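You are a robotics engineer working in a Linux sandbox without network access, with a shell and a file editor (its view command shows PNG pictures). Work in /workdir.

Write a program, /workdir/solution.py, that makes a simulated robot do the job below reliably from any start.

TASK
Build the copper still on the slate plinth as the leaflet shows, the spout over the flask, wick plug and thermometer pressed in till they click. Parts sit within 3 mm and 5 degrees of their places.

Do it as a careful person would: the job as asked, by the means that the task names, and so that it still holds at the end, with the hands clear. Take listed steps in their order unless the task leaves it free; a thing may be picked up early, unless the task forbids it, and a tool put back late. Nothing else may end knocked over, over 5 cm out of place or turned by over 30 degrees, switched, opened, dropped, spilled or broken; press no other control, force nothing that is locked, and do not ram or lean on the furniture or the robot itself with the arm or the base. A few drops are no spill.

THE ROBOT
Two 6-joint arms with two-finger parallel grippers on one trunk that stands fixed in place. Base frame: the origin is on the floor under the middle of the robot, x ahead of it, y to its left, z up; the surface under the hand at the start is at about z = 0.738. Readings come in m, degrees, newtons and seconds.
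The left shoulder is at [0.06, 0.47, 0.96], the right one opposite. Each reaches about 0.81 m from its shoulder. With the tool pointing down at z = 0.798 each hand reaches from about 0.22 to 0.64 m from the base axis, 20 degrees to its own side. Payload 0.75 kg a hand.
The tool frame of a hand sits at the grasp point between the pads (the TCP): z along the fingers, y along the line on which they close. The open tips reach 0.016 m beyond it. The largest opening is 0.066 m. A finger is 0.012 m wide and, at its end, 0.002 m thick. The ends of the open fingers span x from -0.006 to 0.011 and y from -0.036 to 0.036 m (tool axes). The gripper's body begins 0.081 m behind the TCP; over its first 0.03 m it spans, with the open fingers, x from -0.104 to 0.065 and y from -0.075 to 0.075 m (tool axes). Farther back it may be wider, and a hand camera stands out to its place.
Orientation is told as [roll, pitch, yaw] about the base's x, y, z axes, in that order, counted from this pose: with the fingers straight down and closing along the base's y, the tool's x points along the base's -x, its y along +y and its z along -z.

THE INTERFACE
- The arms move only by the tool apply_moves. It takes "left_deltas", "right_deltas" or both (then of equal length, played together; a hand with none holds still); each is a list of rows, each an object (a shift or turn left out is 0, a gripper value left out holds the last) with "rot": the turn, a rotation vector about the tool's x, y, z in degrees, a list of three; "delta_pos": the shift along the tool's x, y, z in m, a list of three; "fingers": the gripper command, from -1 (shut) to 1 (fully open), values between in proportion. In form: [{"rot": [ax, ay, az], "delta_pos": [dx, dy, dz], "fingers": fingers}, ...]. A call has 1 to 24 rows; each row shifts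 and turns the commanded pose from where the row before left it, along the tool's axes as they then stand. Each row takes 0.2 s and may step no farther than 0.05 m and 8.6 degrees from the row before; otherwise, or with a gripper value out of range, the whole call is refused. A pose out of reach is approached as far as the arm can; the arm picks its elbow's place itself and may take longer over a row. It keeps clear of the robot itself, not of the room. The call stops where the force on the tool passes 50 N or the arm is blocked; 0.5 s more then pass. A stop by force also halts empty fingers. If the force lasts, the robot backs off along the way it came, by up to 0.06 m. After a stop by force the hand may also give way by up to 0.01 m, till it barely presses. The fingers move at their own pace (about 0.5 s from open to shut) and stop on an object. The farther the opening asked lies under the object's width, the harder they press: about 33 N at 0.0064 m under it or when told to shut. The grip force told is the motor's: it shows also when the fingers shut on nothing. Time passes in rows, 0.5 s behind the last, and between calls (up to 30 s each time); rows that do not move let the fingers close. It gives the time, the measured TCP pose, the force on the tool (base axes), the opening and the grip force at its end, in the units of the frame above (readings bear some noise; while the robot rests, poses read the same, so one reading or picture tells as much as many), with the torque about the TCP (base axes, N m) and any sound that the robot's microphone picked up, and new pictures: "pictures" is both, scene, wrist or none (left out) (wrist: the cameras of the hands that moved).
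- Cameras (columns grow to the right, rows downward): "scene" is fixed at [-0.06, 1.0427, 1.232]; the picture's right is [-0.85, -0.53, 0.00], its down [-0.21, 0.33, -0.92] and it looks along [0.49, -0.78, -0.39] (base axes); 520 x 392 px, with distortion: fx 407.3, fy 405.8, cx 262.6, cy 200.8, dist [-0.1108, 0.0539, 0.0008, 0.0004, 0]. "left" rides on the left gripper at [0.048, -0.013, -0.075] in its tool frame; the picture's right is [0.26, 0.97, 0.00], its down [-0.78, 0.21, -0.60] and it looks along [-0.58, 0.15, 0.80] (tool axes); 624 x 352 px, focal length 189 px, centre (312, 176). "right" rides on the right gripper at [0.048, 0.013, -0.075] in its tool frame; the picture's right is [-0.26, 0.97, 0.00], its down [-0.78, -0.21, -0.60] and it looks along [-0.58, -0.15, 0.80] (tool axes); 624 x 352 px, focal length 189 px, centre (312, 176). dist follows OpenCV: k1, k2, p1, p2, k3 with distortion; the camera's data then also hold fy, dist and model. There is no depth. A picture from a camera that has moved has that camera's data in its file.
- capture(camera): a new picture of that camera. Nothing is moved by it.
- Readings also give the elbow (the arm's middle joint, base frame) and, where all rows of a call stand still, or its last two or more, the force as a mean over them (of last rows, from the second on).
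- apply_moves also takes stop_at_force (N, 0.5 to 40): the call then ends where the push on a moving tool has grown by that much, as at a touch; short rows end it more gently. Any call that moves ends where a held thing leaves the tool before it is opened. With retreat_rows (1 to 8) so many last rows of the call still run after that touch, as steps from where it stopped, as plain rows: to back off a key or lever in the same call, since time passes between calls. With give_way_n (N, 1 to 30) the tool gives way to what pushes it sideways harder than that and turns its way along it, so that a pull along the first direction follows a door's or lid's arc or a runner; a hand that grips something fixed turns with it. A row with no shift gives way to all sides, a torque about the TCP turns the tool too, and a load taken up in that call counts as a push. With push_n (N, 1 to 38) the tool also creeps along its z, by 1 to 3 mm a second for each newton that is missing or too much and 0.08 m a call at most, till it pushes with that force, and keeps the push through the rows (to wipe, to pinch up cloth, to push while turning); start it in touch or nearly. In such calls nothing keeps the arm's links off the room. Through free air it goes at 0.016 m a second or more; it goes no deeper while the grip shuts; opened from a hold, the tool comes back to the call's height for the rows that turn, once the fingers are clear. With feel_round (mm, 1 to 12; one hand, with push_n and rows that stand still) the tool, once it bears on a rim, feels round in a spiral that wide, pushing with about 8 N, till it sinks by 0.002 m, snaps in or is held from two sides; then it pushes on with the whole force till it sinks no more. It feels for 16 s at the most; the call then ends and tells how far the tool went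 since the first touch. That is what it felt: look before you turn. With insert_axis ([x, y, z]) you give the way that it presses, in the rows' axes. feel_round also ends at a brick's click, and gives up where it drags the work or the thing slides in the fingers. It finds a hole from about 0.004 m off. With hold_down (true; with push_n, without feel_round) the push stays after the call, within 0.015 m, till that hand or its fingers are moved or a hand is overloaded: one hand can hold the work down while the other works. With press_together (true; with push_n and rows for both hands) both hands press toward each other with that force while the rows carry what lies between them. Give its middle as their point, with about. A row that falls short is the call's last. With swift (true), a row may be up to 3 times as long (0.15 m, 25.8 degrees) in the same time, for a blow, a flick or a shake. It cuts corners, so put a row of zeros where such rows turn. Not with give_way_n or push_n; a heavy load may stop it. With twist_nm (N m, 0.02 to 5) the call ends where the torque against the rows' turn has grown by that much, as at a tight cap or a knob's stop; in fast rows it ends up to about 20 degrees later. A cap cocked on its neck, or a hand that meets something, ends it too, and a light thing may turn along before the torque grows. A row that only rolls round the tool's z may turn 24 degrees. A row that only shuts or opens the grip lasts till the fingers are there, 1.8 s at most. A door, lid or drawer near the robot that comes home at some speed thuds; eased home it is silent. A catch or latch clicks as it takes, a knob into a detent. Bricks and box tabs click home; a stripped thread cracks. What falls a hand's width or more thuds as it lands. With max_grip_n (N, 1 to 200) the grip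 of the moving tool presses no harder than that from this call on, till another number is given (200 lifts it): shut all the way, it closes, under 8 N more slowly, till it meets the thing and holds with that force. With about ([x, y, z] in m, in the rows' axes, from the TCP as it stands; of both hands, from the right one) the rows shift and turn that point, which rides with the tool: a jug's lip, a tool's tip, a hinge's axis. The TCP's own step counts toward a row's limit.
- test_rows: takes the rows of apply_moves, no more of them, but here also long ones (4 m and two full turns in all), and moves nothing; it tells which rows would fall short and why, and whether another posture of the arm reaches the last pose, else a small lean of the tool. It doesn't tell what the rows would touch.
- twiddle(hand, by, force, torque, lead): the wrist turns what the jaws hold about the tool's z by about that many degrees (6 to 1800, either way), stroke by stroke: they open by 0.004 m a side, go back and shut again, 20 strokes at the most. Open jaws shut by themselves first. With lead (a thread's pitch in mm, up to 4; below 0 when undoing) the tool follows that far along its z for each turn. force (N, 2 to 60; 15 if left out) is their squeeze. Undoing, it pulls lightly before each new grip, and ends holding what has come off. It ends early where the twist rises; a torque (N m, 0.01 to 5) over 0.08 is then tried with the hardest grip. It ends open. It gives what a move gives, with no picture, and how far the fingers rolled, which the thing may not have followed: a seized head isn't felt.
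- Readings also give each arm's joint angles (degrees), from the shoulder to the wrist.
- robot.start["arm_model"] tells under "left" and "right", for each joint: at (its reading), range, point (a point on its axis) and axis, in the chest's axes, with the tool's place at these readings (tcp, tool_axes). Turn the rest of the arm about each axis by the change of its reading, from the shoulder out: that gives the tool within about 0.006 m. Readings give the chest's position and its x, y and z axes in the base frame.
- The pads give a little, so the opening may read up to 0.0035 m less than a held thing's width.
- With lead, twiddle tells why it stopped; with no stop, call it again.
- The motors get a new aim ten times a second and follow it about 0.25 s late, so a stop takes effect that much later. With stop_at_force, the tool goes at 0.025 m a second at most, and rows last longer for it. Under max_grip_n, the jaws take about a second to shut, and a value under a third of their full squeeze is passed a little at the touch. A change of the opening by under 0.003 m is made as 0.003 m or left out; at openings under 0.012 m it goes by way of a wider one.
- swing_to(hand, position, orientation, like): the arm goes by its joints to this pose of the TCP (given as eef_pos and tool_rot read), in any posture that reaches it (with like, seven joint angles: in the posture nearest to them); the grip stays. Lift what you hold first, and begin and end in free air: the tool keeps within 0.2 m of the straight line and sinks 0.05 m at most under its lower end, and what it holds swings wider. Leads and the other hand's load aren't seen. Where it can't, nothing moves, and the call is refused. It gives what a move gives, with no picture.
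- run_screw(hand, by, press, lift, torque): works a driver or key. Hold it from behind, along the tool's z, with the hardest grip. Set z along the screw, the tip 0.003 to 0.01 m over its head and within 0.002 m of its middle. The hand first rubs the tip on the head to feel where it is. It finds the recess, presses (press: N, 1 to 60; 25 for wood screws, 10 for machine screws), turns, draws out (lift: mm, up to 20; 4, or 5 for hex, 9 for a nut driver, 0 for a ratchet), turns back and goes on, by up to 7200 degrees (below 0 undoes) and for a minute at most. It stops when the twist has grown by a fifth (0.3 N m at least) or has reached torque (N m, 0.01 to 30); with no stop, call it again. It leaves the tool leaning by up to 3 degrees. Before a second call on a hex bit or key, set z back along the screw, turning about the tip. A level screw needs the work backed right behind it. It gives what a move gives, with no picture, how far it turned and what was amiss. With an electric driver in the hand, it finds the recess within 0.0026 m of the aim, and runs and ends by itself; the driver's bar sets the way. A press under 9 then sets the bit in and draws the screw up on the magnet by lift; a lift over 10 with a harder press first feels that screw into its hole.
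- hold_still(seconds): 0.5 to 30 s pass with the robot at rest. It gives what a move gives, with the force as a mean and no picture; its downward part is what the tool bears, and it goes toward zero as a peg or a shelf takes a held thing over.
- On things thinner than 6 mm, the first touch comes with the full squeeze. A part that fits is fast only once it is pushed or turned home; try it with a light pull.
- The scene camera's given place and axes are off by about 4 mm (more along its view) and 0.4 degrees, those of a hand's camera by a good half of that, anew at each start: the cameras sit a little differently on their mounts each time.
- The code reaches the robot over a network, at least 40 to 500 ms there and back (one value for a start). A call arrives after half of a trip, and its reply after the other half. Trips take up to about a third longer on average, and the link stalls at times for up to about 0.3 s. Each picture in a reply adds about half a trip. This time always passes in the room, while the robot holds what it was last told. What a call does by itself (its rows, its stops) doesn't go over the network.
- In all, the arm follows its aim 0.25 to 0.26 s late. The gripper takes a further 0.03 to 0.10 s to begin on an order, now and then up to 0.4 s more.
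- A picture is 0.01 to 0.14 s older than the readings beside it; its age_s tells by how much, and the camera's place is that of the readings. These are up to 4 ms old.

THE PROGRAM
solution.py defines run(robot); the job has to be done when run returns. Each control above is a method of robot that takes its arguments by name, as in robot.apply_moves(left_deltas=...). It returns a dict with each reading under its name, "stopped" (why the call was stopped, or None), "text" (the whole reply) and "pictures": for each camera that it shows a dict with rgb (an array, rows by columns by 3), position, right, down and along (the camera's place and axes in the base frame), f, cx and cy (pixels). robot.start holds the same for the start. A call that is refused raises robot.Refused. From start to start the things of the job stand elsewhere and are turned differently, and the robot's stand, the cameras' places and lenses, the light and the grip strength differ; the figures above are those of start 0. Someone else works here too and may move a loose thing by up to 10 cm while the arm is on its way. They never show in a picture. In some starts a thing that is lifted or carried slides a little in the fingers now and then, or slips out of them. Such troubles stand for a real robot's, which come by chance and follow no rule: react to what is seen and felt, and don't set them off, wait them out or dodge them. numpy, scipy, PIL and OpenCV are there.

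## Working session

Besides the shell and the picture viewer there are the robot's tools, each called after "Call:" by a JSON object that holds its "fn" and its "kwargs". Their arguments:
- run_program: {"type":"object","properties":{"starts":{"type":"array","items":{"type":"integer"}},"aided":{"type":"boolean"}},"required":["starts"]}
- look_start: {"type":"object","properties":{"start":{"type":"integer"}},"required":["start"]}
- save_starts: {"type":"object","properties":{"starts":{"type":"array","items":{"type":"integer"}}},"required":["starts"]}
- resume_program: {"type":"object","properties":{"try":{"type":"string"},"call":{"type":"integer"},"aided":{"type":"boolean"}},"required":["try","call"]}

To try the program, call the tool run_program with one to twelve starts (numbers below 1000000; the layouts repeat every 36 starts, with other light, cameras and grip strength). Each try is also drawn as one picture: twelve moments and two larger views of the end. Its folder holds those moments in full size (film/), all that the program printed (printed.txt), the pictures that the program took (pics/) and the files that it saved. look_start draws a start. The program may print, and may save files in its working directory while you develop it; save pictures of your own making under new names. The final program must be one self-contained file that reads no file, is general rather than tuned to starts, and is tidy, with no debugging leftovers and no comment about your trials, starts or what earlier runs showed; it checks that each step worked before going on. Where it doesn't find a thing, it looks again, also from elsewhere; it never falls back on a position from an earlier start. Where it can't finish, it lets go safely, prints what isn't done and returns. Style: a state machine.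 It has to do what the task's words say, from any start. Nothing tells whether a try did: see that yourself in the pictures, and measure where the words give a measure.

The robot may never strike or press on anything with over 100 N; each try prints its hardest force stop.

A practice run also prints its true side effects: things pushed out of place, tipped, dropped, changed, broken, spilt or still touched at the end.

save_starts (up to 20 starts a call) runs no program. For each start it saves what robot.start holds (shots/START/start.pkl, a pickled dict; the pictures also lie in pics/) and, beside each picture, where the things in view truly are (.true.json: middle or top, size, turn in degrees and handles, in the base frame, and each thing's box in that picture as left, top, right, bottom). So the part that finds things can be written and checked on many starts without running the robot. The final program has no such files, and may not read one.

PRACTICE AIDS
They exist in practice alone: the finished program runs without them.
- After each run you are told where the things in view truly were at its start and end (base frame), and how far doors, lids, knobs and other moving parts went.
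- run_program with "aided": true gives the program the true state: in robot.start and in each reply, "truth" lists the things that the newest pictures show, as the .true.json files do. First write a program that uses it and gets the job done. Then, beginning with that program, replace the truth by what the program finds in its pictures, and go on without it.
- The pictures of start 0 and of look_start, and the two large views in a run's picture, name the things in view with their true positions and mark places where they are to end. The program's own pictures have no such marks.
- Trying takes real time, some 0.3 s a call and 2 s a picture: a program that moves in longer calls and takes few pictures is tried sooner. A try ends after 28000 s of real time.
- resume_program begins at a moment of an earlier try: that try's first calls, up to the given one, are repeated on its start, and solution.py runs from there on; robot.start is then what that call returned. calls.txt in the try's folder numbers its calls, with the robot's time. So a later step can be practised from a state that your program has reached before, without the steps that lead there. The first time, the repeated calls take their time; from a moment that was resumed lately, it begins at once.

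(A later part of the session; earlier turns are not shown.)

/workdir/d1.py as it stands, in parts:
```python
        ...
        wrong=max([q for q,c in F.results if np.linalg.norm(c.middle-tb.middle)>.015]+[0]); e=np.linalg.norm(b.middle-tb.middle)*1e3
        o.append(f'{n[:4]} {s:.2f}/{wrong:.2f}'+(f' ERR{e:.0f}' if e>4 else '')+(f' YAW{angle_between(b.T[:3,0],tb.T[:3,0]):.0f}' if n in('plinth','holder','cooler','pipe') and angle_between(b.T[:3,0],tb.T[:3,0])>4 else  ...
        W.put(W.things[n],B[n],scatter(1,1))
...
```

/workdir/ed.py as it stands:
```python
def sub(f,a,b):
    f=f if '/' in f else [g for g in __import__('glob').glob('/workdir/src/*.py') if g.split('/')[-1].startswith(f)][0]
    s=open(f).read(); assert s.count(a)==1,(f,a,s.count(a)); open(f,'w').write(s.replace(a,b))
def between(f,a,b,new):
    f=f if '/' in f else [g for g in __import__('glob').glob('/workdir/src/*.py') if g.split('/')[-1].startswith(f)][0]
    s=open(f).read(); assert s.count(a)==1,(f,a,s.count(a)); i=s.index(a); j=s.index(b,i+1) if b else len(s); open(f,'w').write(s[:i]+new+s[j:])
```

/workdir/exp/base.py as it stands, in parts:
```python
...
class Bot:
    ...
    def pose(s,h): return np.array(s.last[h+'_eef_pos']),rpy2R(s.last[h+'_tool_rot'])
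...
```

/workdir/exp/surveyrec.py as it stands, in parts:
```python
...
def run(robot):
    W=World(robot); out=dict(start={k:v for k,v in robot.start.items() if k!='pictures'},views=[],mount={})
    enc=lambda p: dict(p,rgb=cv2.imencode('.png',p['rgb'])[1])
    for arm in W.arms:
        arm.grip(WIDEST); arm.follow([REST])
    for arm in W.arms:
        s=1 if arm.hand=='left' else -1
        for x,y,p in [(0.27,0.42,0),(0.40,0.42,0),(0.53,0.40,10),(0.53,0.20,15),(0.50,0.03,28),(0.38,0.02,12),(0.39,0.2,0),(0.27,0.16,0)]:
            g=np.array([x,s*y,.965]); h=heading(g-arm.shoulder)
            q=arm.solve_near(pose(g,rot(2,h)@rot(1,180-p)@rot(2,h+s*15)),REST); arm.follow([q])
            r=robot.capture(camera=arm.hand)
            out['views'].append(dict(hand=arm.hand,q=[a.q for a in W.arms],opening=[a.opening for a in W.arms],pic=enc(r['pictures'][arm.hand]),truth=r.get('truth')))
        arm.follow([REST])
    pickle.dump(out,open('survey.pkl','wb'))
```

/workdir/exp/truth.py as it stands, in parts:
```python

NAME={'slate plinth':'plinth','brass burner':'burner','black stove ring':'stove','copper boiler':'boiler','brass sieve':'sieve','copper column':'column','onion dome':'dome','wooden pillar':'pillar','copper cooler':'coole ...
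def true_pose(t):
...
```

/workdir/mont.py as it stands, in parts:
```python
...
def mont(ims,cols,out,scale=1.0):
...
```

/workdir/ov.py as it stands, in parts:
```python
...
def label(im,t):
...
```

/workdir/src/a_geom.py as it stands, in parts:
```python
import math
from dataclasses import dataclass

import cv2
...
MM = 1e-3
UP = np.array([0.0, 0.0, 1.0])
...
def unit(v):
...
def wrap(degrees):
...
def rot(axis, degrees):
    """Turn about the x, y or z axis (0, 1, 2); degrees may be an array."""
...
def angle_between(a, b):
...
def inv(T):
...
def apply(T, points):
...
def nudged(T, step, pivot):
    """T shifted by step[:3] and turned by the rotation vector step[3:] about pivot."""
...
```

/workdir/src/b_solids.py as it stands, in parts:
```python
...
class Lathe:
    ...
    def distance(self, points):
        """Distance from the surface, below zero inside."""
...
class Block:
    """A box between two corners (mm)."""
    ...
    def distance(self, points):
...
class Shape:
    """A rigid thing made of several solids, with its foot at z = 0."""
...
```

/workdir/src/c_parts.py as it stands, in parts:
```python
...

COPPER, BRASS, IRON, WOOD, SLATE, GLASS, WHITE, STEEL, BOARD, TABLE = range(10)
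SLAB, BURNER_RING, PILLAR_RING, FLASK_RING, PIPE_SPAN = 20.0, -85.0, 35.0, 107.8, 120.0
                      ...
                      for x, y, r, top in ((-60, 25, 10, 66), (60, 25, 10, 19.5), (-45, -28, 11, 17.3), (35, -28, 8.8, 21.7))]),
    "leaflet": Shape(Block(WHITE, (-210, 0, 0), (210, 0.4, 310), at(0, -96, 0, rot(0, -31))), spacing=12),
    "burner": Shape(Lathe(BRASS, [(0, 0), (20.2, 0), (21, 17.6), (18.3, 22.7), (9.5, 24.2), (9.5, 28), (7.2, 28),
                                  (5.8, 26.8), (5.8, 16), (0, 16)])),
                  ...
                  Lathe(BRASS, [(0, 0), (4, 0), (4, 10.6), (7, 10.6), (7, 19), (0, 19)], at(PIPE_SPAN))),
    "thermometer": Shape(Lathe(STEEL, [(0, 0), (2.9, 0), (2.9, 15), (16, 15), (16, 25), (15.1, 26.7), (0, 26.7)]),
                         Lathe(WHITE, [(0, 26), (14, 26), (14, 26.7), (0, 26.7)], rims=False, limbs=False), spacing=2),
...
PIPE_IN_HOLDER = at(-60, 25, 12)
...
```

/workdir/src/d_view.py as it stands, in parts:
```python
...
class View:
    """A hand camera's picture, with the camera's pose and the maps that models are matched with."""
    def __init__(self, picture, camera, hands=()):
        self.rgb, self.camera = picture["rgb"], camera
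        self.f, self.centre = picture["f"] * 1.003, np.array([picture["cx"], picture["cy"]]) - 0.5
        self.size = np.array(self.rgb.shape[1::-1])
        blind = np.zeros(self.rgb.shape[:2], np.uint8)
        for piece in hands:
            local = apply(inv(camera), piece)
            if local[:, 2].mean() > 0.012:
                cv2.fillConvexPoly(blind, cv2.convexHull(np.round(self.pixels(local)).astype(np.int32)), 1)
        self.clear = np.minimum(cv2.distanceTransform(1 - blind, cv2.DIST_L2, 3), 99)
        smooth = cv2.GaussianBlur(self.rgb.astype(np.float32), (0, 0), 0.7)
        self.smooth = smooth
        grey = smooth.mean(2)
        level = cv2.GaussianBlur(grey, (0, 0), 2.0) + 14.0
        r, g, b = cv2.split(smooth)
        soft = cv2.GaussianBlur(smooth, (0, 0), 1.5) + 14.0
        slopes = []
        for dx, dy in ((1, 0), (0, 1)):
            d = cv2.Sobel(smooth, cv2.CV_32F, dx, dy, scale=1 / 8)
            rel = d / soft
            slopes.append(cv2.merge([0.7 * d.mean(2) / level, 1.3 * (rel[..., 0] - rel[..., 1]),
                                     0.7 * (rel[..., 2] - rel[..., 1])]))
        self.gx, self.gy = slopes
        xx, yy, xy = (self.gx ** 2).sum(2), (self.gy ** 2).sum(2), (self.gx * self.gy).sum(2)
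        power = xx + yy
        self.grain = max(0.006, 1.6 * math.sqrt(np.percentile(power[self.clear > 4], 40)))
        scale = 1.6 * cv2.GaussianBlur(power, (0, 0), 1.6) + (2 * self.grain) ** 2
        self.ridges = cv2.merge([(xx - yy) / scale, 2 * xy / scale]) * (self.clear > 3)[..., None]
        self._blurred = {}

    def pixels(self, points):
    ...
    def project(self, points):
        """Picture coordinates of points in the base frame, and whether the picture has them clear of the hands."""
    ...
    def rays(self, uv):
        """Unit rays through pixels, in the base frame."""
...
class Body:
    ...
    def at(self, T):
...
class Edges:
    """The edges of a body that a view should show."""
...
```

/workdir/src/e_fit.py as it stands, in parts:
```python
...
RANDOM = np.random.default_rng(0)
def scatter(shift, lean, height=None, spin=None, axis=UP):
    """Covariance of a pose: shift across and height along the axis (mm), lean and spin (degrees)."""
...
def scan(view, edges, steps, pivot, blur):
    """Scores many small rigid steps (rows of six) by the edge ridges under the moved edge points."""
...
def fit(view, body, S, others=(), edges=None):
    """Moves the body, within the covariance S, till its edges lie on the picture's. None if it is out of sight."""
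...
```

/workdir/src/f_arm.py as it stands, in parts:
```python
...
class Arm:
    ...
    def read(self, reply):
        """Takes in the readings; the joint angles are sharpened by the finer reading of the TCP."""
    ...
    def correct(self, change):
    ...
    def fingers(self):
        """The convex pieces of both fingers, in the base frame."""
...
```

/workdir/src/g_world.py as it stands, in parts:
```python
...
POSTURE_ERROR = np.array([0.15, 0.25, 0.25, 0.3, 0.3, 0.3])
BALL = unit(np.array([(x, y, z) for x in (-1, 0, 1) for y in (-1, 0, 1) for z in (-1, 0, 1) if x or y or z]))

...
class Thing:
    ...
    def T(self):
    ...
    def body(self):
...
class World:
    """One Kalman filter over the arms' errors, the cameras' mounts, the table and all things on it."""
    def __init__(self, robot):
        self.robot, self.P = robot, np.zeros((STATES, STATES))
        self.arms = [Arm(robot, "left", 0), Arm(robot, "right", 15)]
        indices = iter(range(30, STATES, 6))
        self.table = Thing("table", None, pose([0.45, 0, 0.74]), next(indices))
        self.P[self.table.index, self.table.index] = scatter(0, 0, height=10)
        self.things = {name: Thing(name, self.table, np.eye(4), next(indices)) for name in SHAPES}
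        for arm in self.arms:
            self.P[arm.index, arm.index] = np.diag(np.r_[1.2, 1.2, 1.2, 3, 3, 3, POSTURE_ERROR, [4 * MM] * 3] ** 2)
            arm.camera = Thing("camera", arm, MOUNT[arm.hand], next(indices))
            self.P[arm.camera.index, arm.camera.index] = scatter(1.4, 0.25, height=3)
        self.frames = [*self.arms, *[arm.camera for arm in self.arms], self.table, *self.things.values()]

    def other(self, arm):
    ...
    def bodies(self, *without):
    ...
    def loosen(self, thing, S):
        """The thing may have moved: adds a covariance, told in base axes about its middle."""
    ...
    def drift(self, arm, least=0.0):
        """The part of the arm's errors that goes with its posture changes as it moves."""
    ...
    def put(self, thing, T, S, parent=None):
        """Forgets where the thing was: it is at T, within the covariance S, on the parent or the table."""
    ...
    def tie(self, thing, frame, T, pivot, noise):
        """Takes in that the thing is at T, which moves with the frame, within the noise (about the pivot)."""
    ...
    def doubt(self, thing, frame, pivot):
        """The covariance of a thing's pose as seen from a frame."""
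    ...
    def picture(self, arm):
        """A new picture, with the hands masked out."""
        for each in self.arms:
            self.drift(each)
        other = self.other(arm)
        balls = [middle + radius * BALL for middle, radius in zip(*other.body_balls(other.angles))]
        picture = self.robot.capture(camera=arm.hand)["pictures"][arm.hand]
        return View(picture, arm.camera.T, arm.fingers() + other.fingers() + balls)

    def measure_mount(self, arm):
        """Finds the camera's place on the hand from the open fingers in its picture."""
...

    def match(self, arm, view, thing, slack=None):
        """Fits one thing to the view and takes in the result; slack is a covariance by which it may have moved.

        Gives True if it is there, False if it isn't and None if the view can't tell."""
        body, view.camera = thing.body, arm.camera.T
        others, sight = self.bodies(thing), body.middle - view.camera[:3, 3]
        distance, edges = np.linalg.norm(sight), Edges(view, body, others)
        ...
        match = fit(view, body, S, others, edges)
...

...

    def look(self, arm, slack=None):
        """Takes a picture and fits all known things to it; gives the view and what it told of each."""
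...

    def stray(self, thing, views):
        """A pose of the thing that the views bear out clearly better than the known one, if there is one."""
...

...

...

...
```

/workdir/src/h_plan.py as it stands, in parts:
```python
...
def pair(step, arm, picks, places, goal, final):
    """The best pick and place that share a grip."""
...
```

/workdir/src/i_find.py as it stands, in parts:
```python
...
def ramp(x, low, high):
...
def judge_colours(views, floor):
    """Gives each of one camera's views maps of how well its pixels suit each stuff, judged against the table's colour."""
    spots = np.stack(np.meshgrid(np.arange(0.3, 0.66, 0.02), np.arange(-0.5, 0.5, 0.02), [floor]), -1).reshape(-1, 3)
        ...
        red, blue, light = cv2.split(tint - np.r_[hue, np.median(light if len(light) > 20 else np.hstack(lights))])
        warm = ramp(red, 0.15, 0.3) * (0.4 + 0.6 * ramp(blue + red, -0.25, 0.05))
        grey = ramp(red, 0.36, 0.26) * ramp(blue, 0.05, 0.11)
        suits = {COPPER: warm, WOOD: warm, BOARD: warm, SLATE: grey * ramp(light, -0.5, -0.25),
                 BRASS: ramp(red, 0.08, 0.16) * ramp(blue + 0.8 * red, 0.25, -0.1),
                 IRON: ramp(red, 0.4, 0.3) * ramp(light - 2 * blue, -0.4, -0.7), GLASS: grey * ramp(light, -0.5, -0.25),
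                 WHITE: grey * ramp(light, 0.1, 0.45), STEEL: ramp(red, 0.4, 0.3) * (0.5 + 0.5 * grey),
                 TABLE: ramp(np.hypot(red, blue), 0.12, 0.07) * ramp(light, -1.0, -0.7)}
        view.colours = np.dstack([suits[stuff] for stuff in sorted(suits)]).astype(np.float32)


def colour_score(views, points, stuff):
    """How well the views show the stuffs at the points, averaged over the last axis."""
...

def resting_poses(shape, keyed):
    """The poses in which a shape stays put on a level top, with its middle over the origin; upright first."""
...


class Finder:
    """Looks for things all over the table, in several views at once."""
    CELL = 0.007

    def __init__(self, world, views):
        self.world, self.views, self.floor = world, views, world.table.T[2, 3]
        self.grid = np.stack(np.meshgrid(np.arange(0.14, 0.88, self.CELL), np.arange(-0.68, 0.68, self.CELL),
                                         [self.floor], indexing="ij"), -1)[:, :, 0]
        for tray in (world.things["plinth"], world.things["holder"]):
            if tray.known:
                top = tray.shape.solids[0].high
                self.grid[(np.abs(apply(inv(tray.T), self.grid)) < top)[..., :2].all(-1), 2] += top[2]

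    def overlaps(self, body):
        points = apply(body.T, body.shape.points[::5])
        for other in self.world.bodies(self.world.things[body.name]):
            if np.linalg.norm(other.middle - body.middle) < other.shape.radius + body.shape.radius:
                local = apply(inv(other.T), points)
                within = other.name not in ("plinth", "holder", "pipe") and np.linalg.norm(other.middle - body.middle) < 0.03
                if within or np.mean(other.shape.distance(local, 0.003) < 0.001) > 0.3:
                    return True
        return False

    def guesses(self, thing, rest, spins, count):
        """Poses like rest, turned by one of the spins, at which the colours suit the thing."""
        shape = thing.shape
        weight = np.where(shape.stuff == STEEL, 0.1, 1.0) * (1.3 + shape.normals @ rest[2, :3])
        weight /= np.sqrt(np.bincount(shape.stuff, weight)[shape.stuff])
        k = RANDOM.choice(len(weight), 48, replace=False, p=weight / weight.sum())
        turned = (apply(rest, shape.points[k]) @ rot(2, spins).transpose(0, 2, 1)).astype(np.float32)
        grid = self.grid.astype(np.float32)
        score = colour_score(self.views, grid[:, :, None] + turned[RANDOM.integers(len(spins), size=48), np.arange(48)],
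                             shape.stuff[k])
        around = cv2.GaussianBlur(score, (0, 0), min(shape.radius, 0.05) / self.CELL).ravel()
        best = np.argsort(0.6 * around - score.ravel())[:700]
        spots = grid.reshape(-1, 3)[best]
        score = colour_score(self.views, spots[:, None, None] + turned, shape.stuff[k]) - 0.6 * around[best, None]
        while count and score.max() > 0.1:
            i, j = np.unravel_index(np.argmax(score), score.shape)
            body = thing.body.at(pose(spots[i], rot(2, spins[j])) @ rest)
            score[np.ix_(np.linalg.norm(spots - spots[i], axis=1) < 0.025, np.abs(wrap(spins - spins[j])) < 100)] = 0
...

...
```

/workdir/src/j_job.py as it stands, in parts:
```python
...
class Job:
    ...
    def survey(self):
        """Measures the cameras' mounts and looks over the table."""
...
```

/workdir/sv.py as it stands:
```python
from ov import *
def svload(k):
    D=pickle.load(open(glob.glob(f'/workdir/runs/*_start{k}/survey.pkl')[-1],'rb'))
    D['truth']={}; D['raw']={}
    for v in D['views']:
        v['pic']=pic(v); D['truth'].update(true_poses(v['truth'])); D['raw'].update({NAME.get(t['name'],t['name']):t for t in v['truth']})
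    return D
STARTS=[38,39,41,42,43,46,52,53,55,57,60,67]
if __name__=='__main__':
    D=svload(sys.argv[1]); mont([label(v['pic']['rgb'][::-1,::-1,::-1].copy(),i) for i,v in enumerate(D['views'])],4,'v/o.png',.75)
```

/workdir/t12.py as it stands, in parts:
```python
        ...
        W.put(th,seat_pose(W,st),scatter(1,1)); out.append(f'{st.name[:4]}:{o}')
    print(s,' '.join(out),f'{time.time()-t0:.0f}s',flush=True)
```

View /workdir/v/o.png

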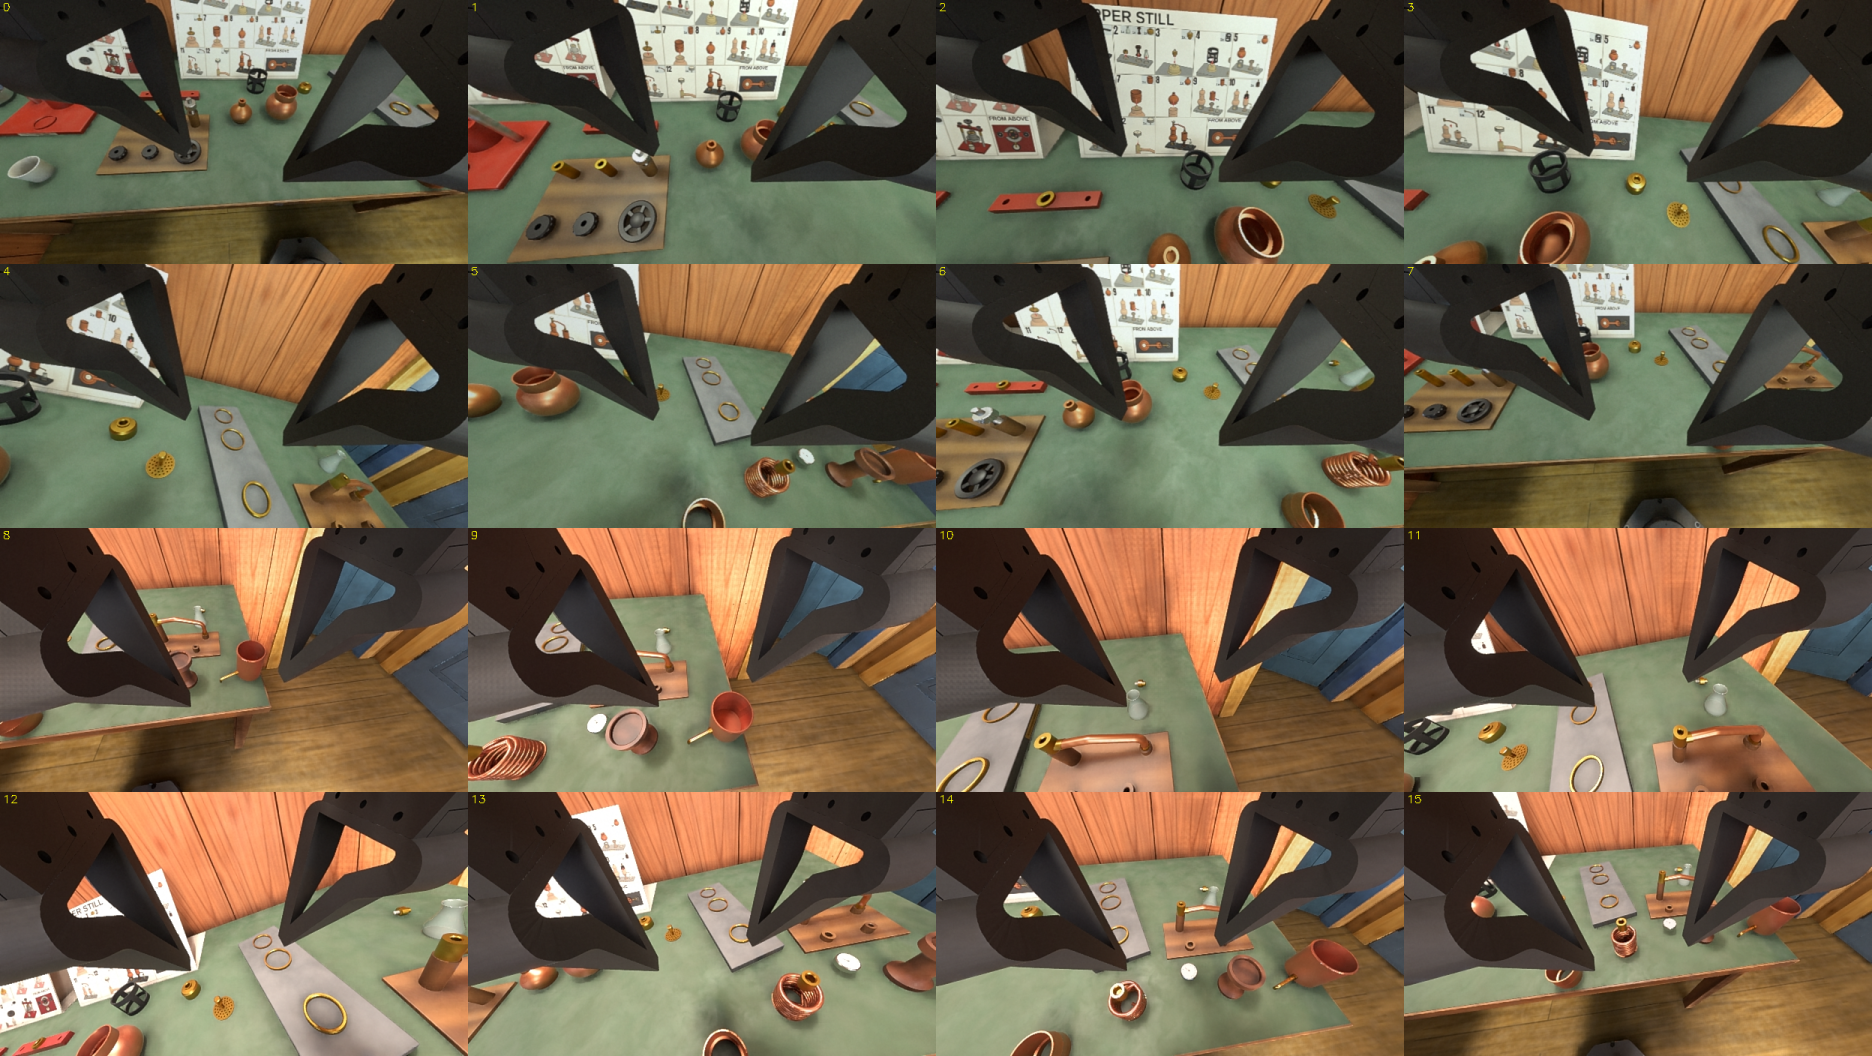

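```bash
cd /workdir
python - <<'E'
from ed import *
sub('g','''        picture = self.robot.capture(camera=arm.hand)["pictures"][arm.hand]
        return View(picture, arm.camera.T, arm.fingers() + other.fingers() + balls)
''','''        view = View(self.robot.capture(camera=arm.hand)["pictures"][arm.hand], arm.camera.T,
                    arm.fingers() + other.fingers() + balls)
        view.arm, view.q = arm, arm.q
        return view

    @contextmanager
    def recall(self, view):
        """Lets the arm stand, in thought, where it took the view."""
        arm, now = view.arm, view.arm.q
        arm.q = view.q
        self.drift(arm)
        view.camera = arm.camera.T
        yield arm
        view.camera, arm.q = arm.camera.T, now
        self.drift(arm)
''')
between('g','    def look(self, arm, slack=None):','    def stray(','''    def absorb(self, view, slack):
        """Fits all known things to the view; gives what it told of each."""
        shown = [(len(Edges(view, t.body, self.bodies(t), cell=4)), t) for t in self.things.values() if t.known]
        seen = {thing: self.match(view, thing, slack.get(thing))
                for count, thing in sorted(shown, key=lambda pair: -pair[0]) if count >= 12}
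        view.camera = view.arm.camera.T
        return seen

    def look(self, arm, slack=None):
        """Takes a picture and fits all known things to it; gives the view and what it told of each."""
        view, slack = self.picture(arm), dict(slack or {})
        if arm.load:
            self.loosen(arm.load, scatter(0.2, 0.08, 0.05, 0.3, axis=arm.T[:3, 1]))
            slack[arm.load] = scatter(3, 1, 0.2, 6, axis=arm.T[:3, 1])
        return view, self.absorb(view, slack)

    def review(self, views):
        """Fits all known things to earlier views afresh."""
        for arm in self.arms:
            self.P[arm.index, arm.index] += np.diag(0.2 * ARM_ERROR) ** 2
        for thing in self.things.values():
            if thing.known and thing.parent is self.table:
                self.loosen(thing, scatter(2, 0, 0, 1))
        for view in views:
            with self.recall(view):
                self.absorb(view, {})

''')
sub('g','''    def match(self, arm, view, thing, slack=None):''','''    def match(self, view, thing, slack=None):''')
sub('g','''        body, view.camera = thing.body, arm.camera.T
''','''        arm, body = view.arm, thing.body
        view.camera = arm.camera.T
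''')
sub('g','np.diag(np.r_[1.2, 1.2, 1.2, 3, 3, 3, POSTURE_ERROR, [4 * MM] * 3] ** 2)','np.diag(ARM_ERROR) ** 2')
sub('g','BALL = unit(','ARM_ERROR = np.r_[1.2, 1.2, 1.2, 3, 3, 3, POSTURE_ERROR, [4 * MM] * 3]\nBALL = unit(')
sub('a','import math\n','import math\nfrom contextlib import contextmanager\n')
sub('c','''    "leaflet": Shape(Block(WHITE, (-210, 0, 0), (210, 0.4, 310), at(0, -96, 0, rot(0, -31))), spacing=12),
''','')
sub('d','''        self._blurred = {}
''','''        self.arm = self.q = self.colours = None
        self._blurred = {}
''')
open('src/i_find.py','a').write('''

def anchor(world, views):
    """Finds the plinth in the views of an arm whose errors are not known yet, and ties the arm to it."""
    plinth, best = world.things["plinth"], (0.0,)
    guesses = [plinth.body] if plinth.known else list(Finder(world, views).guesses(plinth, np.eye(4), np.arange(0, 360, 8), 2))
    guesses += [guess.at(guess.T @ pose(rotation=rot(2, 180))) for guess in guesses if not plinth.known]
    for view in views:
        with world.recall(view) as arm:
            for guess in guesses:
                if view.project(apply(guess.T, guess.shape.points[::20]))[1].mean() > 0.45:
                    match = fit(view, guess, world.doubt(plinth, arm.camera, guess.middle) + scatter(12, 0.2, 1, 4))
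                    if match:
                        best = max(best, (match.merit * min(match.count, 300) ** 0.5, view, guess, match), key=lambda b: b[0])
    if best[0] < 5:
        return False
    _, view, guess, match = best
    if not plinth.known:
        world.put(plinth, guess.T, scatter(40, 0.02, 0.1, 20))
    with world.recall(view) as arm:
        for noise in (scatter(3, 1), scatter(1, 0.3)):
            world.tie(plinth, arm.camera, match.body.T @ np.eye(4), guess.middle, match.covariance + noise)
            break
    return best
''')
E
cat > d2.py <<'E'
from sv import *
class Rob:
    def __init__(s,D): s.start=D['start']
    def capture(s,camera): return {'pictures':{camera:s.pic}}
def replay(k,skip=()):
    D=svload(k); R=Rob(D); W=World(R); V=[]
    for i,v in enumerate(D['views']):
        for a,q,o in zip(W.arms,v['q'],v['opening']): a.q=q; a.opening=o; a.correct(0)
        arm=W.arms[v['hand']=='right']; R.pic=v['pic']
        if i%8==0: W.measure_mount(arm) or print('no mount',k,arm.hand)
        if i%8 not in skip: V.append(W.picture(arm))
    return D,W,V
def boot(W,V):
    o=[]
    for arm in W.arms[::-1]:
        vs=[v for v in V if v.arm is arm]; judge_colours(vs,W.table.T[2,3]); b=anchor(W,vs)
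        o.append(f'{b[0]:.1f} v{V.index(b[1])} s{b[3].support:.2f}' if b else 'NONE')
        if b: W.review(sorted(vs,key=lambda v:np.linalg.norm(v.q-b[1].q)))
    return o
if __name__=='__main__':
  for k in sys.argv[1:] or STARTS:
    t0=time.time(); D,W,V=replay(k); o=boot(W,V); T=W.things['plinth'].T; U=D['truth']['plinth']
    print(k,o,(T-U)[:3,3]*1e3,f'{angle_between(T[:3,0],U[:3,0]):.1f}',[a.bias.round(1) for a in W.arms],f'{time.time()-t0:.0f}s',flush=True)
E
sed -i "s/,'leaflet':'leaflet'//" exp/truth.py
(python d2.py 38 39 41 42 43 46 > o1.txt 2>&1 &  python d2.py 52 53 55 57 60 67 > o2.txt 2>&1; wait); cat o1.txt o2.txt | sed 's/array//g'
```

```text
38 ['11.1 v13 s0.68', '11.1 v5 s0.64'] [ 3.84  1.33 -9.03] 0.2 [([ 1. ,  0.1,  0.6, -2.2, -0.4,  1. ]), ([ 0.6,  0.5,  0.3, -1.2, -2.1,  4.5])] 4s
39 ['NONE', 'NONE'] [-177.   101.     5.5] 12.0 [([0., 0., 0., 0., 0., 0.]), ([0., 0., 0., 0., 0., 0.])] 5s
41 ['9.7 v13 s0.62', '9.5 v4 s0.55'] [ 4.87  0.52 -2.97] 0.3 [([-0.5, -0.4,  0.8,  0.9, -1.8,  0.5]), ([-0.5,  0.4, -0.2,  0.7, -0.1,  1.2])] 4s
42 ['NONE', 'NONE'] [-187.   -95.    -7.5] 4.0 [([0., 0., 0., 0., 0., 0.]), ([0., 0., 0., 0., 0., 0.])] 5s
43 ['12.5 v12 s0.72', '11.8 v5 s0.68'] [ 0.49  2.13 -6.64] 0.3 [([0.1, 0.3, 0.3, 0.4, 0.7, 1. ]), ([-0.4,  0.2,  0.2,  1.3,  0.2,  1.4])] 4s
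46 ['11.7 v13 s0.69', '11.7 v7 s0.68'] [-0.42 -5.17 -4.82] 0.2 [([ 0.9,  0.2, -0.1, -3.7,  0.3,  0.3]), ([-0.4, -0.1,  0.3, -0.5,  1.3,  1.3])] 3s
52 ['11.9 v13 s0.68', '11.8 v5 s0.68'] [ 5.06 -0.11 -6.51] 0.6 [([-0.2,  0.6, -0.2,  1.7, -0.8, -0.3]), ([ 0.6,  0.7, -0.4, -1.9, -1.4,  0. ])] 4s
53 ['9.5 v12 s0.55', '9.9 v3 s0.57'] [  5.37  -9.57 -12.3 ] 0.2 [([-0. ,  0.8,  0.2, -0.9, -3.4, -1. ]), ([-0.7,  1. ,  0.7, -1. , -0.4,  1.3])] 4s
55 ['NONE', '5.4 v4 s0.33'] [-41.51 -31.48  -2.74] 174.7 [([ 0.3, -1.2, -0. , -0.8,  0.2,  2.4]), ([0., 0., 0., 0., 0., 0.])] 5s
57 ['NONE', '5.1 v2 s0.30'] [ 54.02 419.1   -8.49] 65.0 [([-0.2, -1.4, -0.4,  1.7,  0.8,  0.3]), ([0., 0., 0., 0., 0., 0.])] 6s
60 ['NONE', 'NONE'] [-76.  -70.    6.5] 0.0 [([0., 0., 0., 0., 0., 0.]), ([0., 0., 0., 0., 0., 0.])] 4s
67 ['11.7 v13 s0.68', '10.6 v5 s0.61'] [-0.09 -0.28 -9.17] 0.2 [([-0.1,  0.8, -0.2,  0.1,  0.1, -2.5]), ([ 0.4,  0.9, -0.4, -1.3,  0.2,  2.1])] 3s
```

```bash
cd /workdir && cat > d3.py <<'E'
from d2 import *
# colour maps: python d3.py STUFF start:view ...
ims=[]
for a in sys.argv[2:]:
    k,i=a.split(':'); D,W,V=replay(k); judge_colours(V[:8],.74); judge_colours(V[8:],.74); v=V[int(i)]
    ims.append(label(v.rgb[::-1,::-1,::-1].copy(),a)); ims.append((255*v.colours[::-1,::-1][...,[globals()[s] for s in sys.argv[1].split(',')]]).astype(np.uint8))
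mont(ims,4,'v/o.png',.7)
E
python d3.py SLATE,TABLE,BRASS 39:12 42:12 55:12 57:12 60:13 60:5
```

```text
(no output)
```

View /workdir/v/o.png

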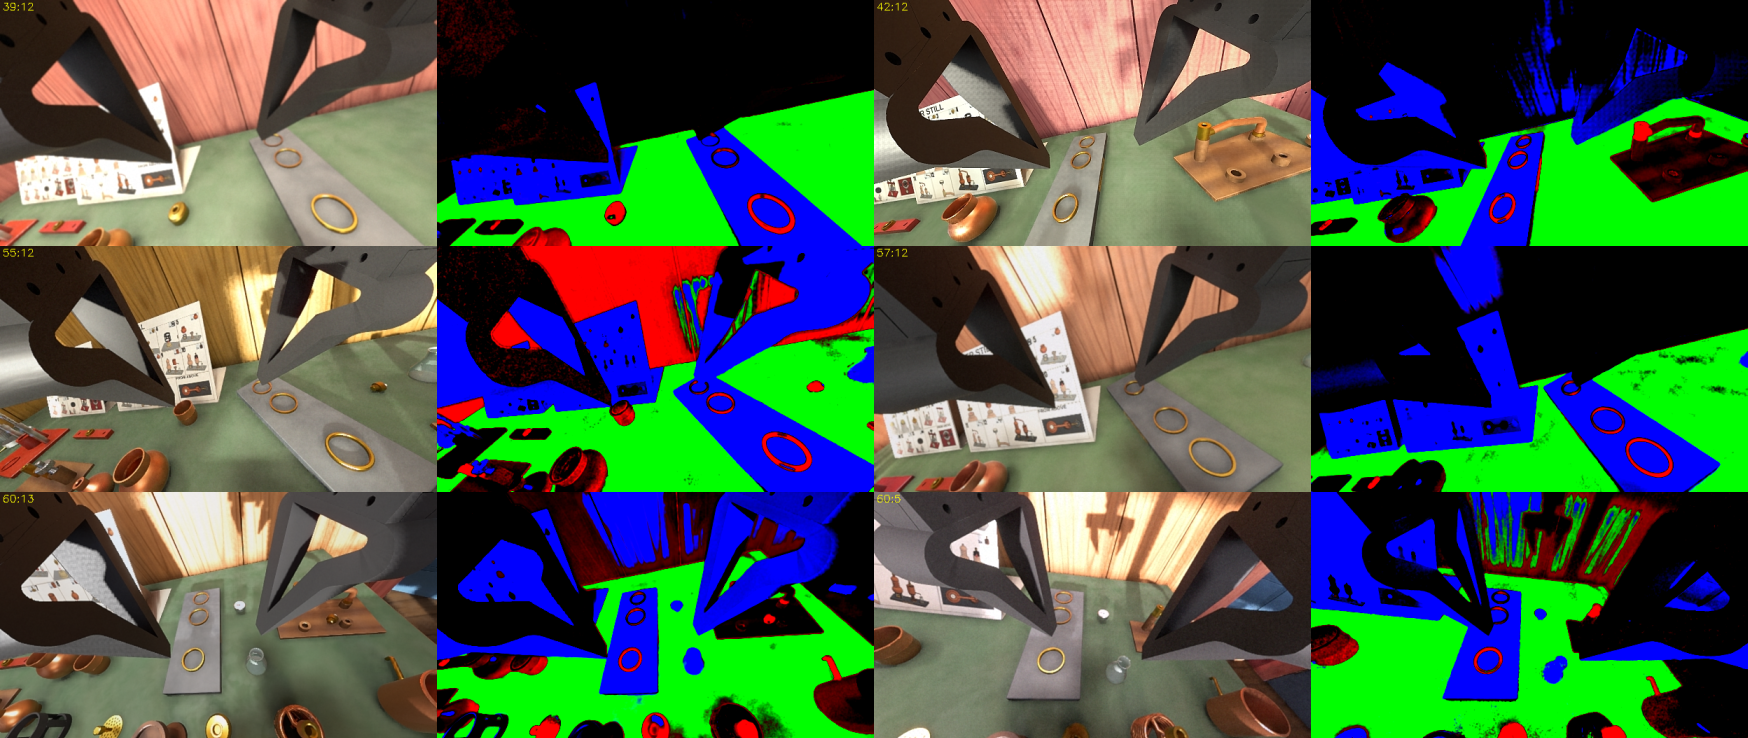

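```bash
cd /workdir && python - <<'E'
from ed import *
import re
s=open('src/c_parts.py').read()
s=s.replace("COPPER, BRASS, IRON, WOOD, SLATE, GLASS, WHITE, STEEL, BOARD, TABLE = range(10)","@@")
for a,b in dict(COPPER='BROWN',WOOD='BROWN',BOARD='BROWN',IRON='BLACK',SLATE='GREY',GLASS='GREY',STEEL='GREY').items(): s=re.sub(r'\b'+a+r'\b',b,s)
s=s.replace("@@","BROWN, BRASS, BLACK, GREY, WHITE, TABLE = range(6)")
open('src/c_parts.py','w').write(s)
s=open('src/b_solids.py').read().replace('stuff','colour'); open('src/b_solids.py','w').write(s)
sub('i',"suit each stuff, judged against the table's colour.","suit each colour, judged against the table's.")
between('i','        warm = ramp(red','def resting_poses','''        grey = ramp(red, 0.36, 0.26) * ramp(blue, 0.05, 0.11)
        suits = {BROWN: ramp(red, 0.15, 0.3) * (0.4 + 0.6 * ramp(blue + red, -0.25, 0.05)),
                 BRASS: ramp(red, 0.08, 0.16) * ramp(blue + 0.8 * red, 0.25, -0.1),
                 BLACK: ramp(red, 0.4, 0.3) * ramp(light - 2 * blue, -0.4, -0.7),
                 GREY: grey * ramp(light, -0.5, -0.25), WHITE: grey * ramp(light, 0.1, 0.45),
                 TABLE: ramp(np.hypot(red, blue), 0.12, 0.07) * ramp(light, -1.0, -0.7)}
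        view.colours = np.dstack([suits[colour] for colour in sorted(suits)]).astype(np.float32)


''')
between('i','class Finder:','def anchor','''class Finder:
    """Looks for things all over the table, in several views at once."""
    CELL, CORNER, COUNT = np.array([0.004, 0.004, 0.007]), np.array([0.12, -0.7]), (200, 350, 17)

    def __init__(self, world, views):
        self.world, self.views, self.origin = world, views, np.r_[self.CORNER, world.table.T[2, 3]]
        total = np.zeros(self.COUNT + (TABLE + 2,), np.float32)
        for view in views:
            uv = np.stack(np.meshgrid(*map(np.arange, view.size)), -1)
            weight = np.minimum(view.rays(uv.reshape(-1, 2))[:, 2], 0).reshape(uv.shape[:2]) ** 2 * (view.clear > 3)
            layers = (np.dstack([view.colours, np.ones_like(weight)]) * weight[..., None]).astype(np.float32)
            lens = np.array([[view.f, 0, view.centre[0]], [0, view.f, view.centre[1]], [0, 0, 1]]) @ inv(view.camera)[:3]
            for level in range(self.COUNT[2]):
                plane = np.c_[[0, self.CELL[1], 0, 0], [self.CELL[0], 0, 0, 0], np.r_[self.origin + level * self.CELL * UP, 1]]
                total[:, :, level] += cv2.warpPerspective(layers, lens @ plane, self.COUNT[1::-1],
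                                                          flags=cv2.INTER_LINEAR | cv2.WARP_INVERSE_MAP)
        mean = total[..., :-1] / (total[..., -1:] + 0.1)
        self.volume = mean * (1 - mean[..., TABLE:])

    def colours_at(self, points, colours):
        cells = np.clip(np.round((points - self.origin) / self.CELL).astype(np.int32), 0, np.array(self.COUNT) - 1)
        return self.volume[cells[..., 0], cells[..., 1], cells[..., 2], colours]

    def spots(self, shape):
        """Places on the table, the plinth or the holder's board where there is some of the shape's main colour."""
        main = self.volume[:, :, :4, np.bincount(shape.colour).argmax()].max(2)
        stride = 1 + (shape.radius > 0.03) + (shape.radius > 0.1)
        cells = np.argwhere(cv2.GaussianBlur(main, (0, 0), 0.4 * shape.radius / self.CELL[0])[::stride, ::stride] > 0.08)
        spots = self.origin + np.c_[cells * stride, np.zeros(len(cells))] * self.CELL
        for tray in (self.world.things["plinth"], self.world.things["holder"]):
            if tray.known:
                top = tray.shape.solids[0].high
                spots[(np.abs(apply(inv(tray.T), spots)) < top)[:, :2].all(1), 2] += top[2]
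        return spots

    def overlaps(self, body):
        points = apply(body.T, body.shape.points[::5])
        for other in self.world.bodies(self.world.things[body.name]):
            if np.linalg.norm(other.middle - body.middle) < other.shape.radius + body.shape.radius:
                local = apply(inv(other.T), points)
                within = other.name not in ("plinth", "holder", "pipe") and np.linalg.norm(other.middle - body.middle) < 0.03
                if within or np.mean(other.shape.distance(local, 0.003) < 0.001) > 0.3:
                    return True
        return False

    def guesses(self, thing, rest, spins, count):
        """Poses like rest, turned by one of the spins, at which the thing's colours are on it but not round it."""
        shape, spots = thing.shape, self.spots(thing.shape)
        inner, outer = (apply(rest, shape.points + off * shape.normals) for off in (-1.5 * MM, 7 * MM + 0.08 * shape.radius))
        weight = (outer[:, 2] > 0) & (((shape.points - shape.middle) * shape.normals).sum(1) > 0)
        weight = weight / np.bincount(shape.colour, weight)[shape.colour] ** 0.7
        k = np.searchsorted(np.cumsum(weight), (np.arange(64) + RANDOM.random(64)) / 64 * weight.sum())
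        score = np.stack([(self.colours_at(spots[:, None] + inner[k] @ R.T, shape.colour[k]) -
                           self.colours_at(spots[:, None] + outer[k] @ R.T, shape.colour[k])).mean(1)
                          for R in rot(2, spins)], 1)
        while count and score.max(initial=0) > 0.05:
            i, j = np.unravel_index(np.argmax(score), score.shape)
            contrast, body = score[i, j], thing.body.at(pose(spots[i], rot(2, spins[j])) @ rest)
            score[np.ix_(np.linalg.norm(spots - spots[i], axis=1) < 0.025, np.abs(wrap(spins - spins[j])) < 70)] = 0
            if not self.overlaps(body):
                count -= 1
                yield contrast, body

    def weigh(self, body, spin):
        """Fits a guess to the views that show it best; gives how well its edges are borne out, and the fitted body."""
        others, pivot = self.world.bodies(self.world.things[body.name]), body.middle
        near = sorted(self.views, key=lambda view: np.linalg.norm(view.camera[:3, 3] - pivot) -
                      0.5 * view.project(apply(body.T, body.shape.points[::20]))[1].mean())[:4]
        shown = [(view, edges) for view in near for edges in [Edges(view, body, others, cell=1.8)] if len(edges) >= 15]
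        if not shown:
            return 0.0, body
        step = np.zeros(6)
        for reach, blur in ((1.0, 2), (0.35, 1.2)):
            steps = step + RANDOM.uniform(-reach, reach, (400, 6)) * [0.008, 0.008, 0, 0, 0, math.radians(spin)]
            step = steps[np.argmax(sum(scan(view, edges, steps, pivot, blur) for view, edges in shown))]
        body = body.at(nudged(body.T, step, pivot))
        matches = [m for m in (fit(view, body, scatter(1.5, 0.7), others) for view, _ in shown) if m]
        weights = np.sqrt([m.count for m in matches])
        return weights @ [m.merit for m in matches] / (weights.sum() + 3), body

    def best(self, thing, toppled):
        """The most likely pose of the thing and how well it is borne out."""
        keyed, holder = thing.name in ("plinth", "holder", "cooler", "pipe"), self.world.things["holder"]
        rests = resting_poses(thing.shape, keyed)[thing.name == "pipe":None if toppled else 1]
        results = [(0.0, 0.0, thing.body)]
        for rest in rests:
            turns = keyed or abs(rest[2, 2]) < 0.99
            spin = min(30, 0.7 / thing.shape.radius) * turns
            for contrast, guess in self.guesses(thing, rest, np.arange(0, 360 if turns else 1, 7.5 if keyed else 20), 4):
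                results.append((contrast, *self.weigh(guess, spin)))
        if thing.name == "pipe" and holder.known:
            results.append((0.5, *self.weigh(thing.body.at(holder.T @ PIPE_IN_HOLDER), 3)))
        self.results = results
        contrast, support, body = max(results, key=lambda result: result[0] * result[1] ** 2)
        return support * math.sqrt(contrast), body


''')
sub('i','list(Finder(world, views).guesses(plinth, np.eye(4), np.arange(0, 360, 8), 2))','[b for _, b in Finder(world, views).guesses(plinth, np.eye(4), np.arange(0, 180, 6), 2)]')
E
(python d2.py 38 39 41 42 43 46 > o1.txt 2>&1 &  python d2.py 52 53 55 57 60 67 > o2.txt 2>&1; wait); cat o1.txt o2.txt | sed 's/array//g'
```

```text
38 ['11.8 v13 s0.68', '11.1 v5 s0.64'] [ 4.39  0.53 -8.58] 0.2 [([ 1. ,  0.2,  0.5, -2.2, -0.4,  1. ]), ([ 0.5,  0.5,  0.2, -1.2, -2. ,  4.6])] 4s
39 ['10.3 v11 s0.63', '10.3 v5 s0.60'] [12.83  0.76 -3.86] 0.6 [([ 0.4,  0.5, -0.6, -0.2, -1.8, -2.8]), ([ 0.7,  0.4, -0.4, -2.1, -3.5, -1.1])] 4s
41 ['11.6 v10 s0.67', '9.5 v4 s0.55'] [ 6.37 -0.26 -4.94] 0.3 [([-0.4, -0.2,  0.8,  0.9, -2. ,  0.5]), ([-0.6,  0.8, -0.5,  0.7, -0. ,  1.1])] 3s
42 ['11.6 v12 s0.67', '11.8 v4 s0.68'] [ 1.66  0.15 -7.44] 0.3 [([-0.9,  0.3,  0.5,  2.5, -1. ,  0.6]), ([ 0.3,  0.3,  0.4, -1. , -0.6, -2.6])] 4s
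43 ['12.6 v12 s0.73', '11.8 v5 s0.68'] [ 0.74  2.21 -6.8 ] 0.3 [([0.1, 0.4, 0.3, 0.4, 0.7, 1. ]), ([-0.4,  0.2,  0.2,  1.3,  0.2,  1.3])] 4s
46 ['12.0 v13 s0.69', '11.7 v7 s0.68'] [-0.33 -5.1  -4.94] 0.3 [([ 0.9,  0.2, -0.1, -3.7,  0.3,  0.2]), ([-0.4, -0. ,  0.3, -0.5,  1.3,  1.3])] 2s
52 ['11.9 v13 s0.69', '11.8 v5 s0.68'] [ 5.31 -0.23 -6.98] 0.6 [([-0.2,  0.7, -0.2,  1.7, -0.9, -0.3]), ([ 0.6,  0.7, -0.3, -1.9, -1.5,  0. ])] 3s
53 ['8.7 v12 s0.55', '9.8 v3 s0.57'] [  5.55  -9.37 -10.9 ] 0.3 [([-0. ,  0.7,  0.4, -0.9, -3.6, -1. ]), ([-0.7,  1. ,  0.5, -1. , -0.3,  1.3])] 4s
55 ['10.8 v11 s0.63', '9.1 v3 s0.52'] [10.35 -9.47  1.33] 0.3 [([-0.6,  0. ,  0.4,  1. , -4. ,  3.1]), ([-0.6,  0.2, -0.4, -0.4, -0.4, -2.1])] 4s
57 ['10.7 v11 s0.62', '10.1 v5 s0.58'] [ 4.38  7.19 -8.77] 0.8 [([-0.1,  0.2,  0.6,  2.7,  0.4, -0.2]), ([ 0.4,  0.9, -0.4,  0.4, -2.1,  0.2])] 4s
60 ['11.5 v12 s0.69', '10.5 v4 s0.61'] [ 3.39  2.08 -6.83] 0.2 [([ 0.2,  0.6, -0.3, -0.8, -1. ,  1.8]), ([-2.3,  0.7, -0.6,  6.3,  1.1, -2.1])] 4s
67 ['11.7 v13 s0.68', '10.6 v5 s0.61'] [ 0.04 -0.08 -8.89] 0.2 [([-0. ,  0.8, -0.2,  0.1,  0.1, -2.5]), ([ 0.4,  0.9, -0.4, -1.3,  0.2,  2.1])] 2s
```

```bash
cd /workdir && cat > d4.py <<'E'
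from d2 import *
ORDER=['holder','boiler','pipe','cooler','coil','pillar','dome','column','burner','sieve','stove','flask','thermometer','wick']
if __name__=='__main__':
  for k in sys.argv[1:]:
    t0=time.time(); D,W,V=replay(k); boot(W,V); o=[]; C=W.things['plinth'].T@inv(D['truth']['plinth'])
    for i,n in enumerate(ORDER):
        if i in (0,3,10):
            if i: W.review(V)
            F=Finder(W,V)
        s,b=F.best(W.things[n],n in('wick','thermometer')); tb=b.at(C@D['truth'][n]); mid=apply(C,D['raw'][n]['centre'])
        sc=lambda r:r[1]*r[0]**.5
        good=[r for r in F.results if np.linalg.norm(r[2].middle-mid)<.015]; bad=[r for r in F.results if np.linalg.norm(r[2].middle-mid)>=.015]
        g=max(good+[(0,0,0)],key=sc); w=max(bad+[(0,0,0)],key=sc); e=np.linalg.norm(b.middle-mid)*1e3
        o.append(f'{n[:4]} {g[0]*100:.0f},{g[1]*100:.0f}/{w[0]*100:.0f},{w[1]*100:.0f}'+(f' ERR{e:.0f}' if e>8 else '')+(f' YAW{angle_between(b.T[:3,0],tb.T[:3,0]):.0f}' if n in('holder','cooler','pipe') and angle_between(b.T[:3,0],tb.T[:3,0])>4 else '')+(f" t{angle_between(b.T[:3,2],UP):.0f}/{D['raw'][n]['tilt']:.0f}" if n in('wick','thermometer') else ''))
        if s>.12: W.put(W.things[n],b.T,scatter(3,.1,.2,3))
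    print(k,f'{time.time()-t0:.0f}s','|'.join(o),flush=True)
    W.review(V); pickle.dump(({n:t.T for n,t in W.things.items() if t.known},[v.camera for v in V],W.table.T),open(f'/tmp/d4_{k}.pkl','wb'))
E
cat > par.sh <<'E'
#!/bin/bash
(python $1 38 39 41 42 43 46 > o1.txt 2>&1 &  python $1 52 53 55 57 60 67 > o2.txt 2>&1; wait); cat o1.txt o2.txt
E
chmod +x par.sh; ./par.sh d4.py
```

```text
38 24s hold 32,33/33,12|boil 56,49/26,16|pipe 50,47/0,0|cool 42,57/40,47|coil 59,52/33,30|pill 36,56/27,20|dome 70,60/33,21|colu 55,55/31,14|burn 68,56/52,29|siev 48,60/31,21|stov 32,54/21,16|flas 36,29/27,24|ther 41,51/49,25 t0/0|wick 38,28/39,28 ERR957 t60/90
39 21s hold 35,18/34,25 ERR874 YAW62|boil 52,55/34,11|pipe 0,0/50,12 ERR901 YAW65|cool 62,42/53,37|coil 64,46/46,27|pill 40,52/28,17|dome 70,61/51,21|colu 69,50/39,12|burn 65,62/23,16|siev 0,0/30,19 ERR586|stov 41,48/32,17|flas 48,36/28,21|ther 40,37/50,28 t0/0|wick 25,21/37,30 ERR1048 t60/90
41 22s hold 38,50/32,20|boil 49,51/26,23|pipe 50,51/0,0 ERR10|cool 52,61/43,61 ERR10|coil 68,55/37,21|pill 29,59/30,18 ERR9|dome 57,51/49,22|colu 71,54/33,19|burn 67,59/45,25 ERR8|siev 37,58/30,17 ERR9|stov 33,54/21,16|flas 0,0/23,20 ERR873|ther 0,0/56,24 ERR827 t90/90|wick 45,36/25,28 t127/90
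42 21s hold 38,46/34,38 ERR9|boil 51,59/31,13|pipe 50,48/0,0 ERR10|cool 67,63/57,56|coil 56,51/45,31|pill 38,59/33,12|dome 54,63/46,18|colu 74,62/36,13|burn 62,67/54,23|siev 47,57/32,15|stov 45,54/23,14|flas 39,54/23,19|ther 45,52/54,21 t0/0|wick 58,30/33,35 t90/90
43 20s hold 34,56/34,13|boil 46,50/29,25|pipe 50,50/0,0|cool 66,59/56,58|coil 61,57/47,25|pill 37,64/30,16|dome 65,68/52,23|colu 75,61/42,14|burn 60,65/43,24|siev 34,61/30,24|stov 29,54/21,20|flas 39,38/32,18|ther 44,54/48,37 t0/0|wick 51,34/29,32 t90/90
46 22s hold 40,50/31,13|boil 53,51/35,15|pipe 50,56/0,0|cool 56,55/54,52|coil 60,55/54,26|pill 29,57/31,17|dome 60,60/53,22|colu 70,52/27,24|burn 61,63/52,25|siev 49,55/27,14|stov 43,55/21,18|flas 41,47/28,22|ther 32,61/56,21 t0/0|wick 53,40/26,13 t90/90
52 22s hold 41,38/32,15|boil 64,58/26,20|pipe 50,53/0,0|cool 60,44/50,41|coil 58,40/40,26|pill 42,56/27,17|dome 63,62/45,20|colu 66,60/33,21|burn 64,61/24,26|siev 0,0/28,19 ERR744|stov 38,59/38,23|flas 27,57/25,18|ther 43,51/60,22 t0/0|wick 36,29/33,26 t180/129
53 23s hold 36,28/35,12 ERR9|boil 45,56/27,17|pipe 50,36/0,0|cool 53,40/40,37 ERR8|coil 59,40/38,26|pill 38,45/26,14|dome 62,63/42,26|colu 63,54/30,19|burn 63,42/46,22|siev 51,57/30,19 ERR8|stov 42,58/25,20 ERR9|flas 54,44/25,19 ERR8|ther 0,0/53,19 ERR897 t90/0|wick 0,0/40,35 ERR851 t180/90
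55 22s hold 38,46/32,12|boil 56,37/34,19|pipe 50,46/0,0|cool 60,50/51,47|coil 67,44/31,24|pill 47,57/32,12|dome 55,46/43,21|colu 48,40/35,13|burn 62,57/53,22|siev 45,58/27,18|stov 36,48/24,18 ERR8|flas 44,23/32,18|ther 39,45/49,34 t0/0|wick 41,29/35,30 t127/90
57 20s hold 39,41/36,8|boil 45,48/32,15|pipe 50,46/0,0|cool 63,55/55,49|coil 66,51/35,29|pill 37,53/32,19|dome 60,56/46,19|colu 60,45/30,11|burn 52,61/39,19|siev 28,52/30,18|stov 56,55/38,26|flas 57,34/40,17|ther 36,50/51,25 t0/0|wick 51,29/35,32 t90/90
60 22s hold 34,17/34,26 ERR18|boil 58,56/34,14|pipe 0,0/50,45 ERR19|cool 59,55/58,49 ERR9|coil 71,50/38,30 ERR9|pill 33,52/43,12 ERR9|dome 57,46/38,20|colu 64,47/27,12|burn 64,55/58,24 ERR9|siev 39,58/33,11 ERR10|stov 46,47/26,23 ERR9|flas 59,39/30,15|ther 45,48/50,24 t0/0|wick 43,39/20,11 t90/90
67 20s hold 39,50/33,27|boil 47,55/26,27|pipe 50,42/0,0|cool 60,60/52,52|coil 68,49/38,26|pill 46,60/28,14|dome 65,63/54,20|colu 57,53/41,9|burn 64,62/20,16|siev 24,54/29,8|stov 42,50/27,16|flas 62,54/25,19|ther 47,51/53,25 t0/0|wick 52,44/22,16 t90/90
```

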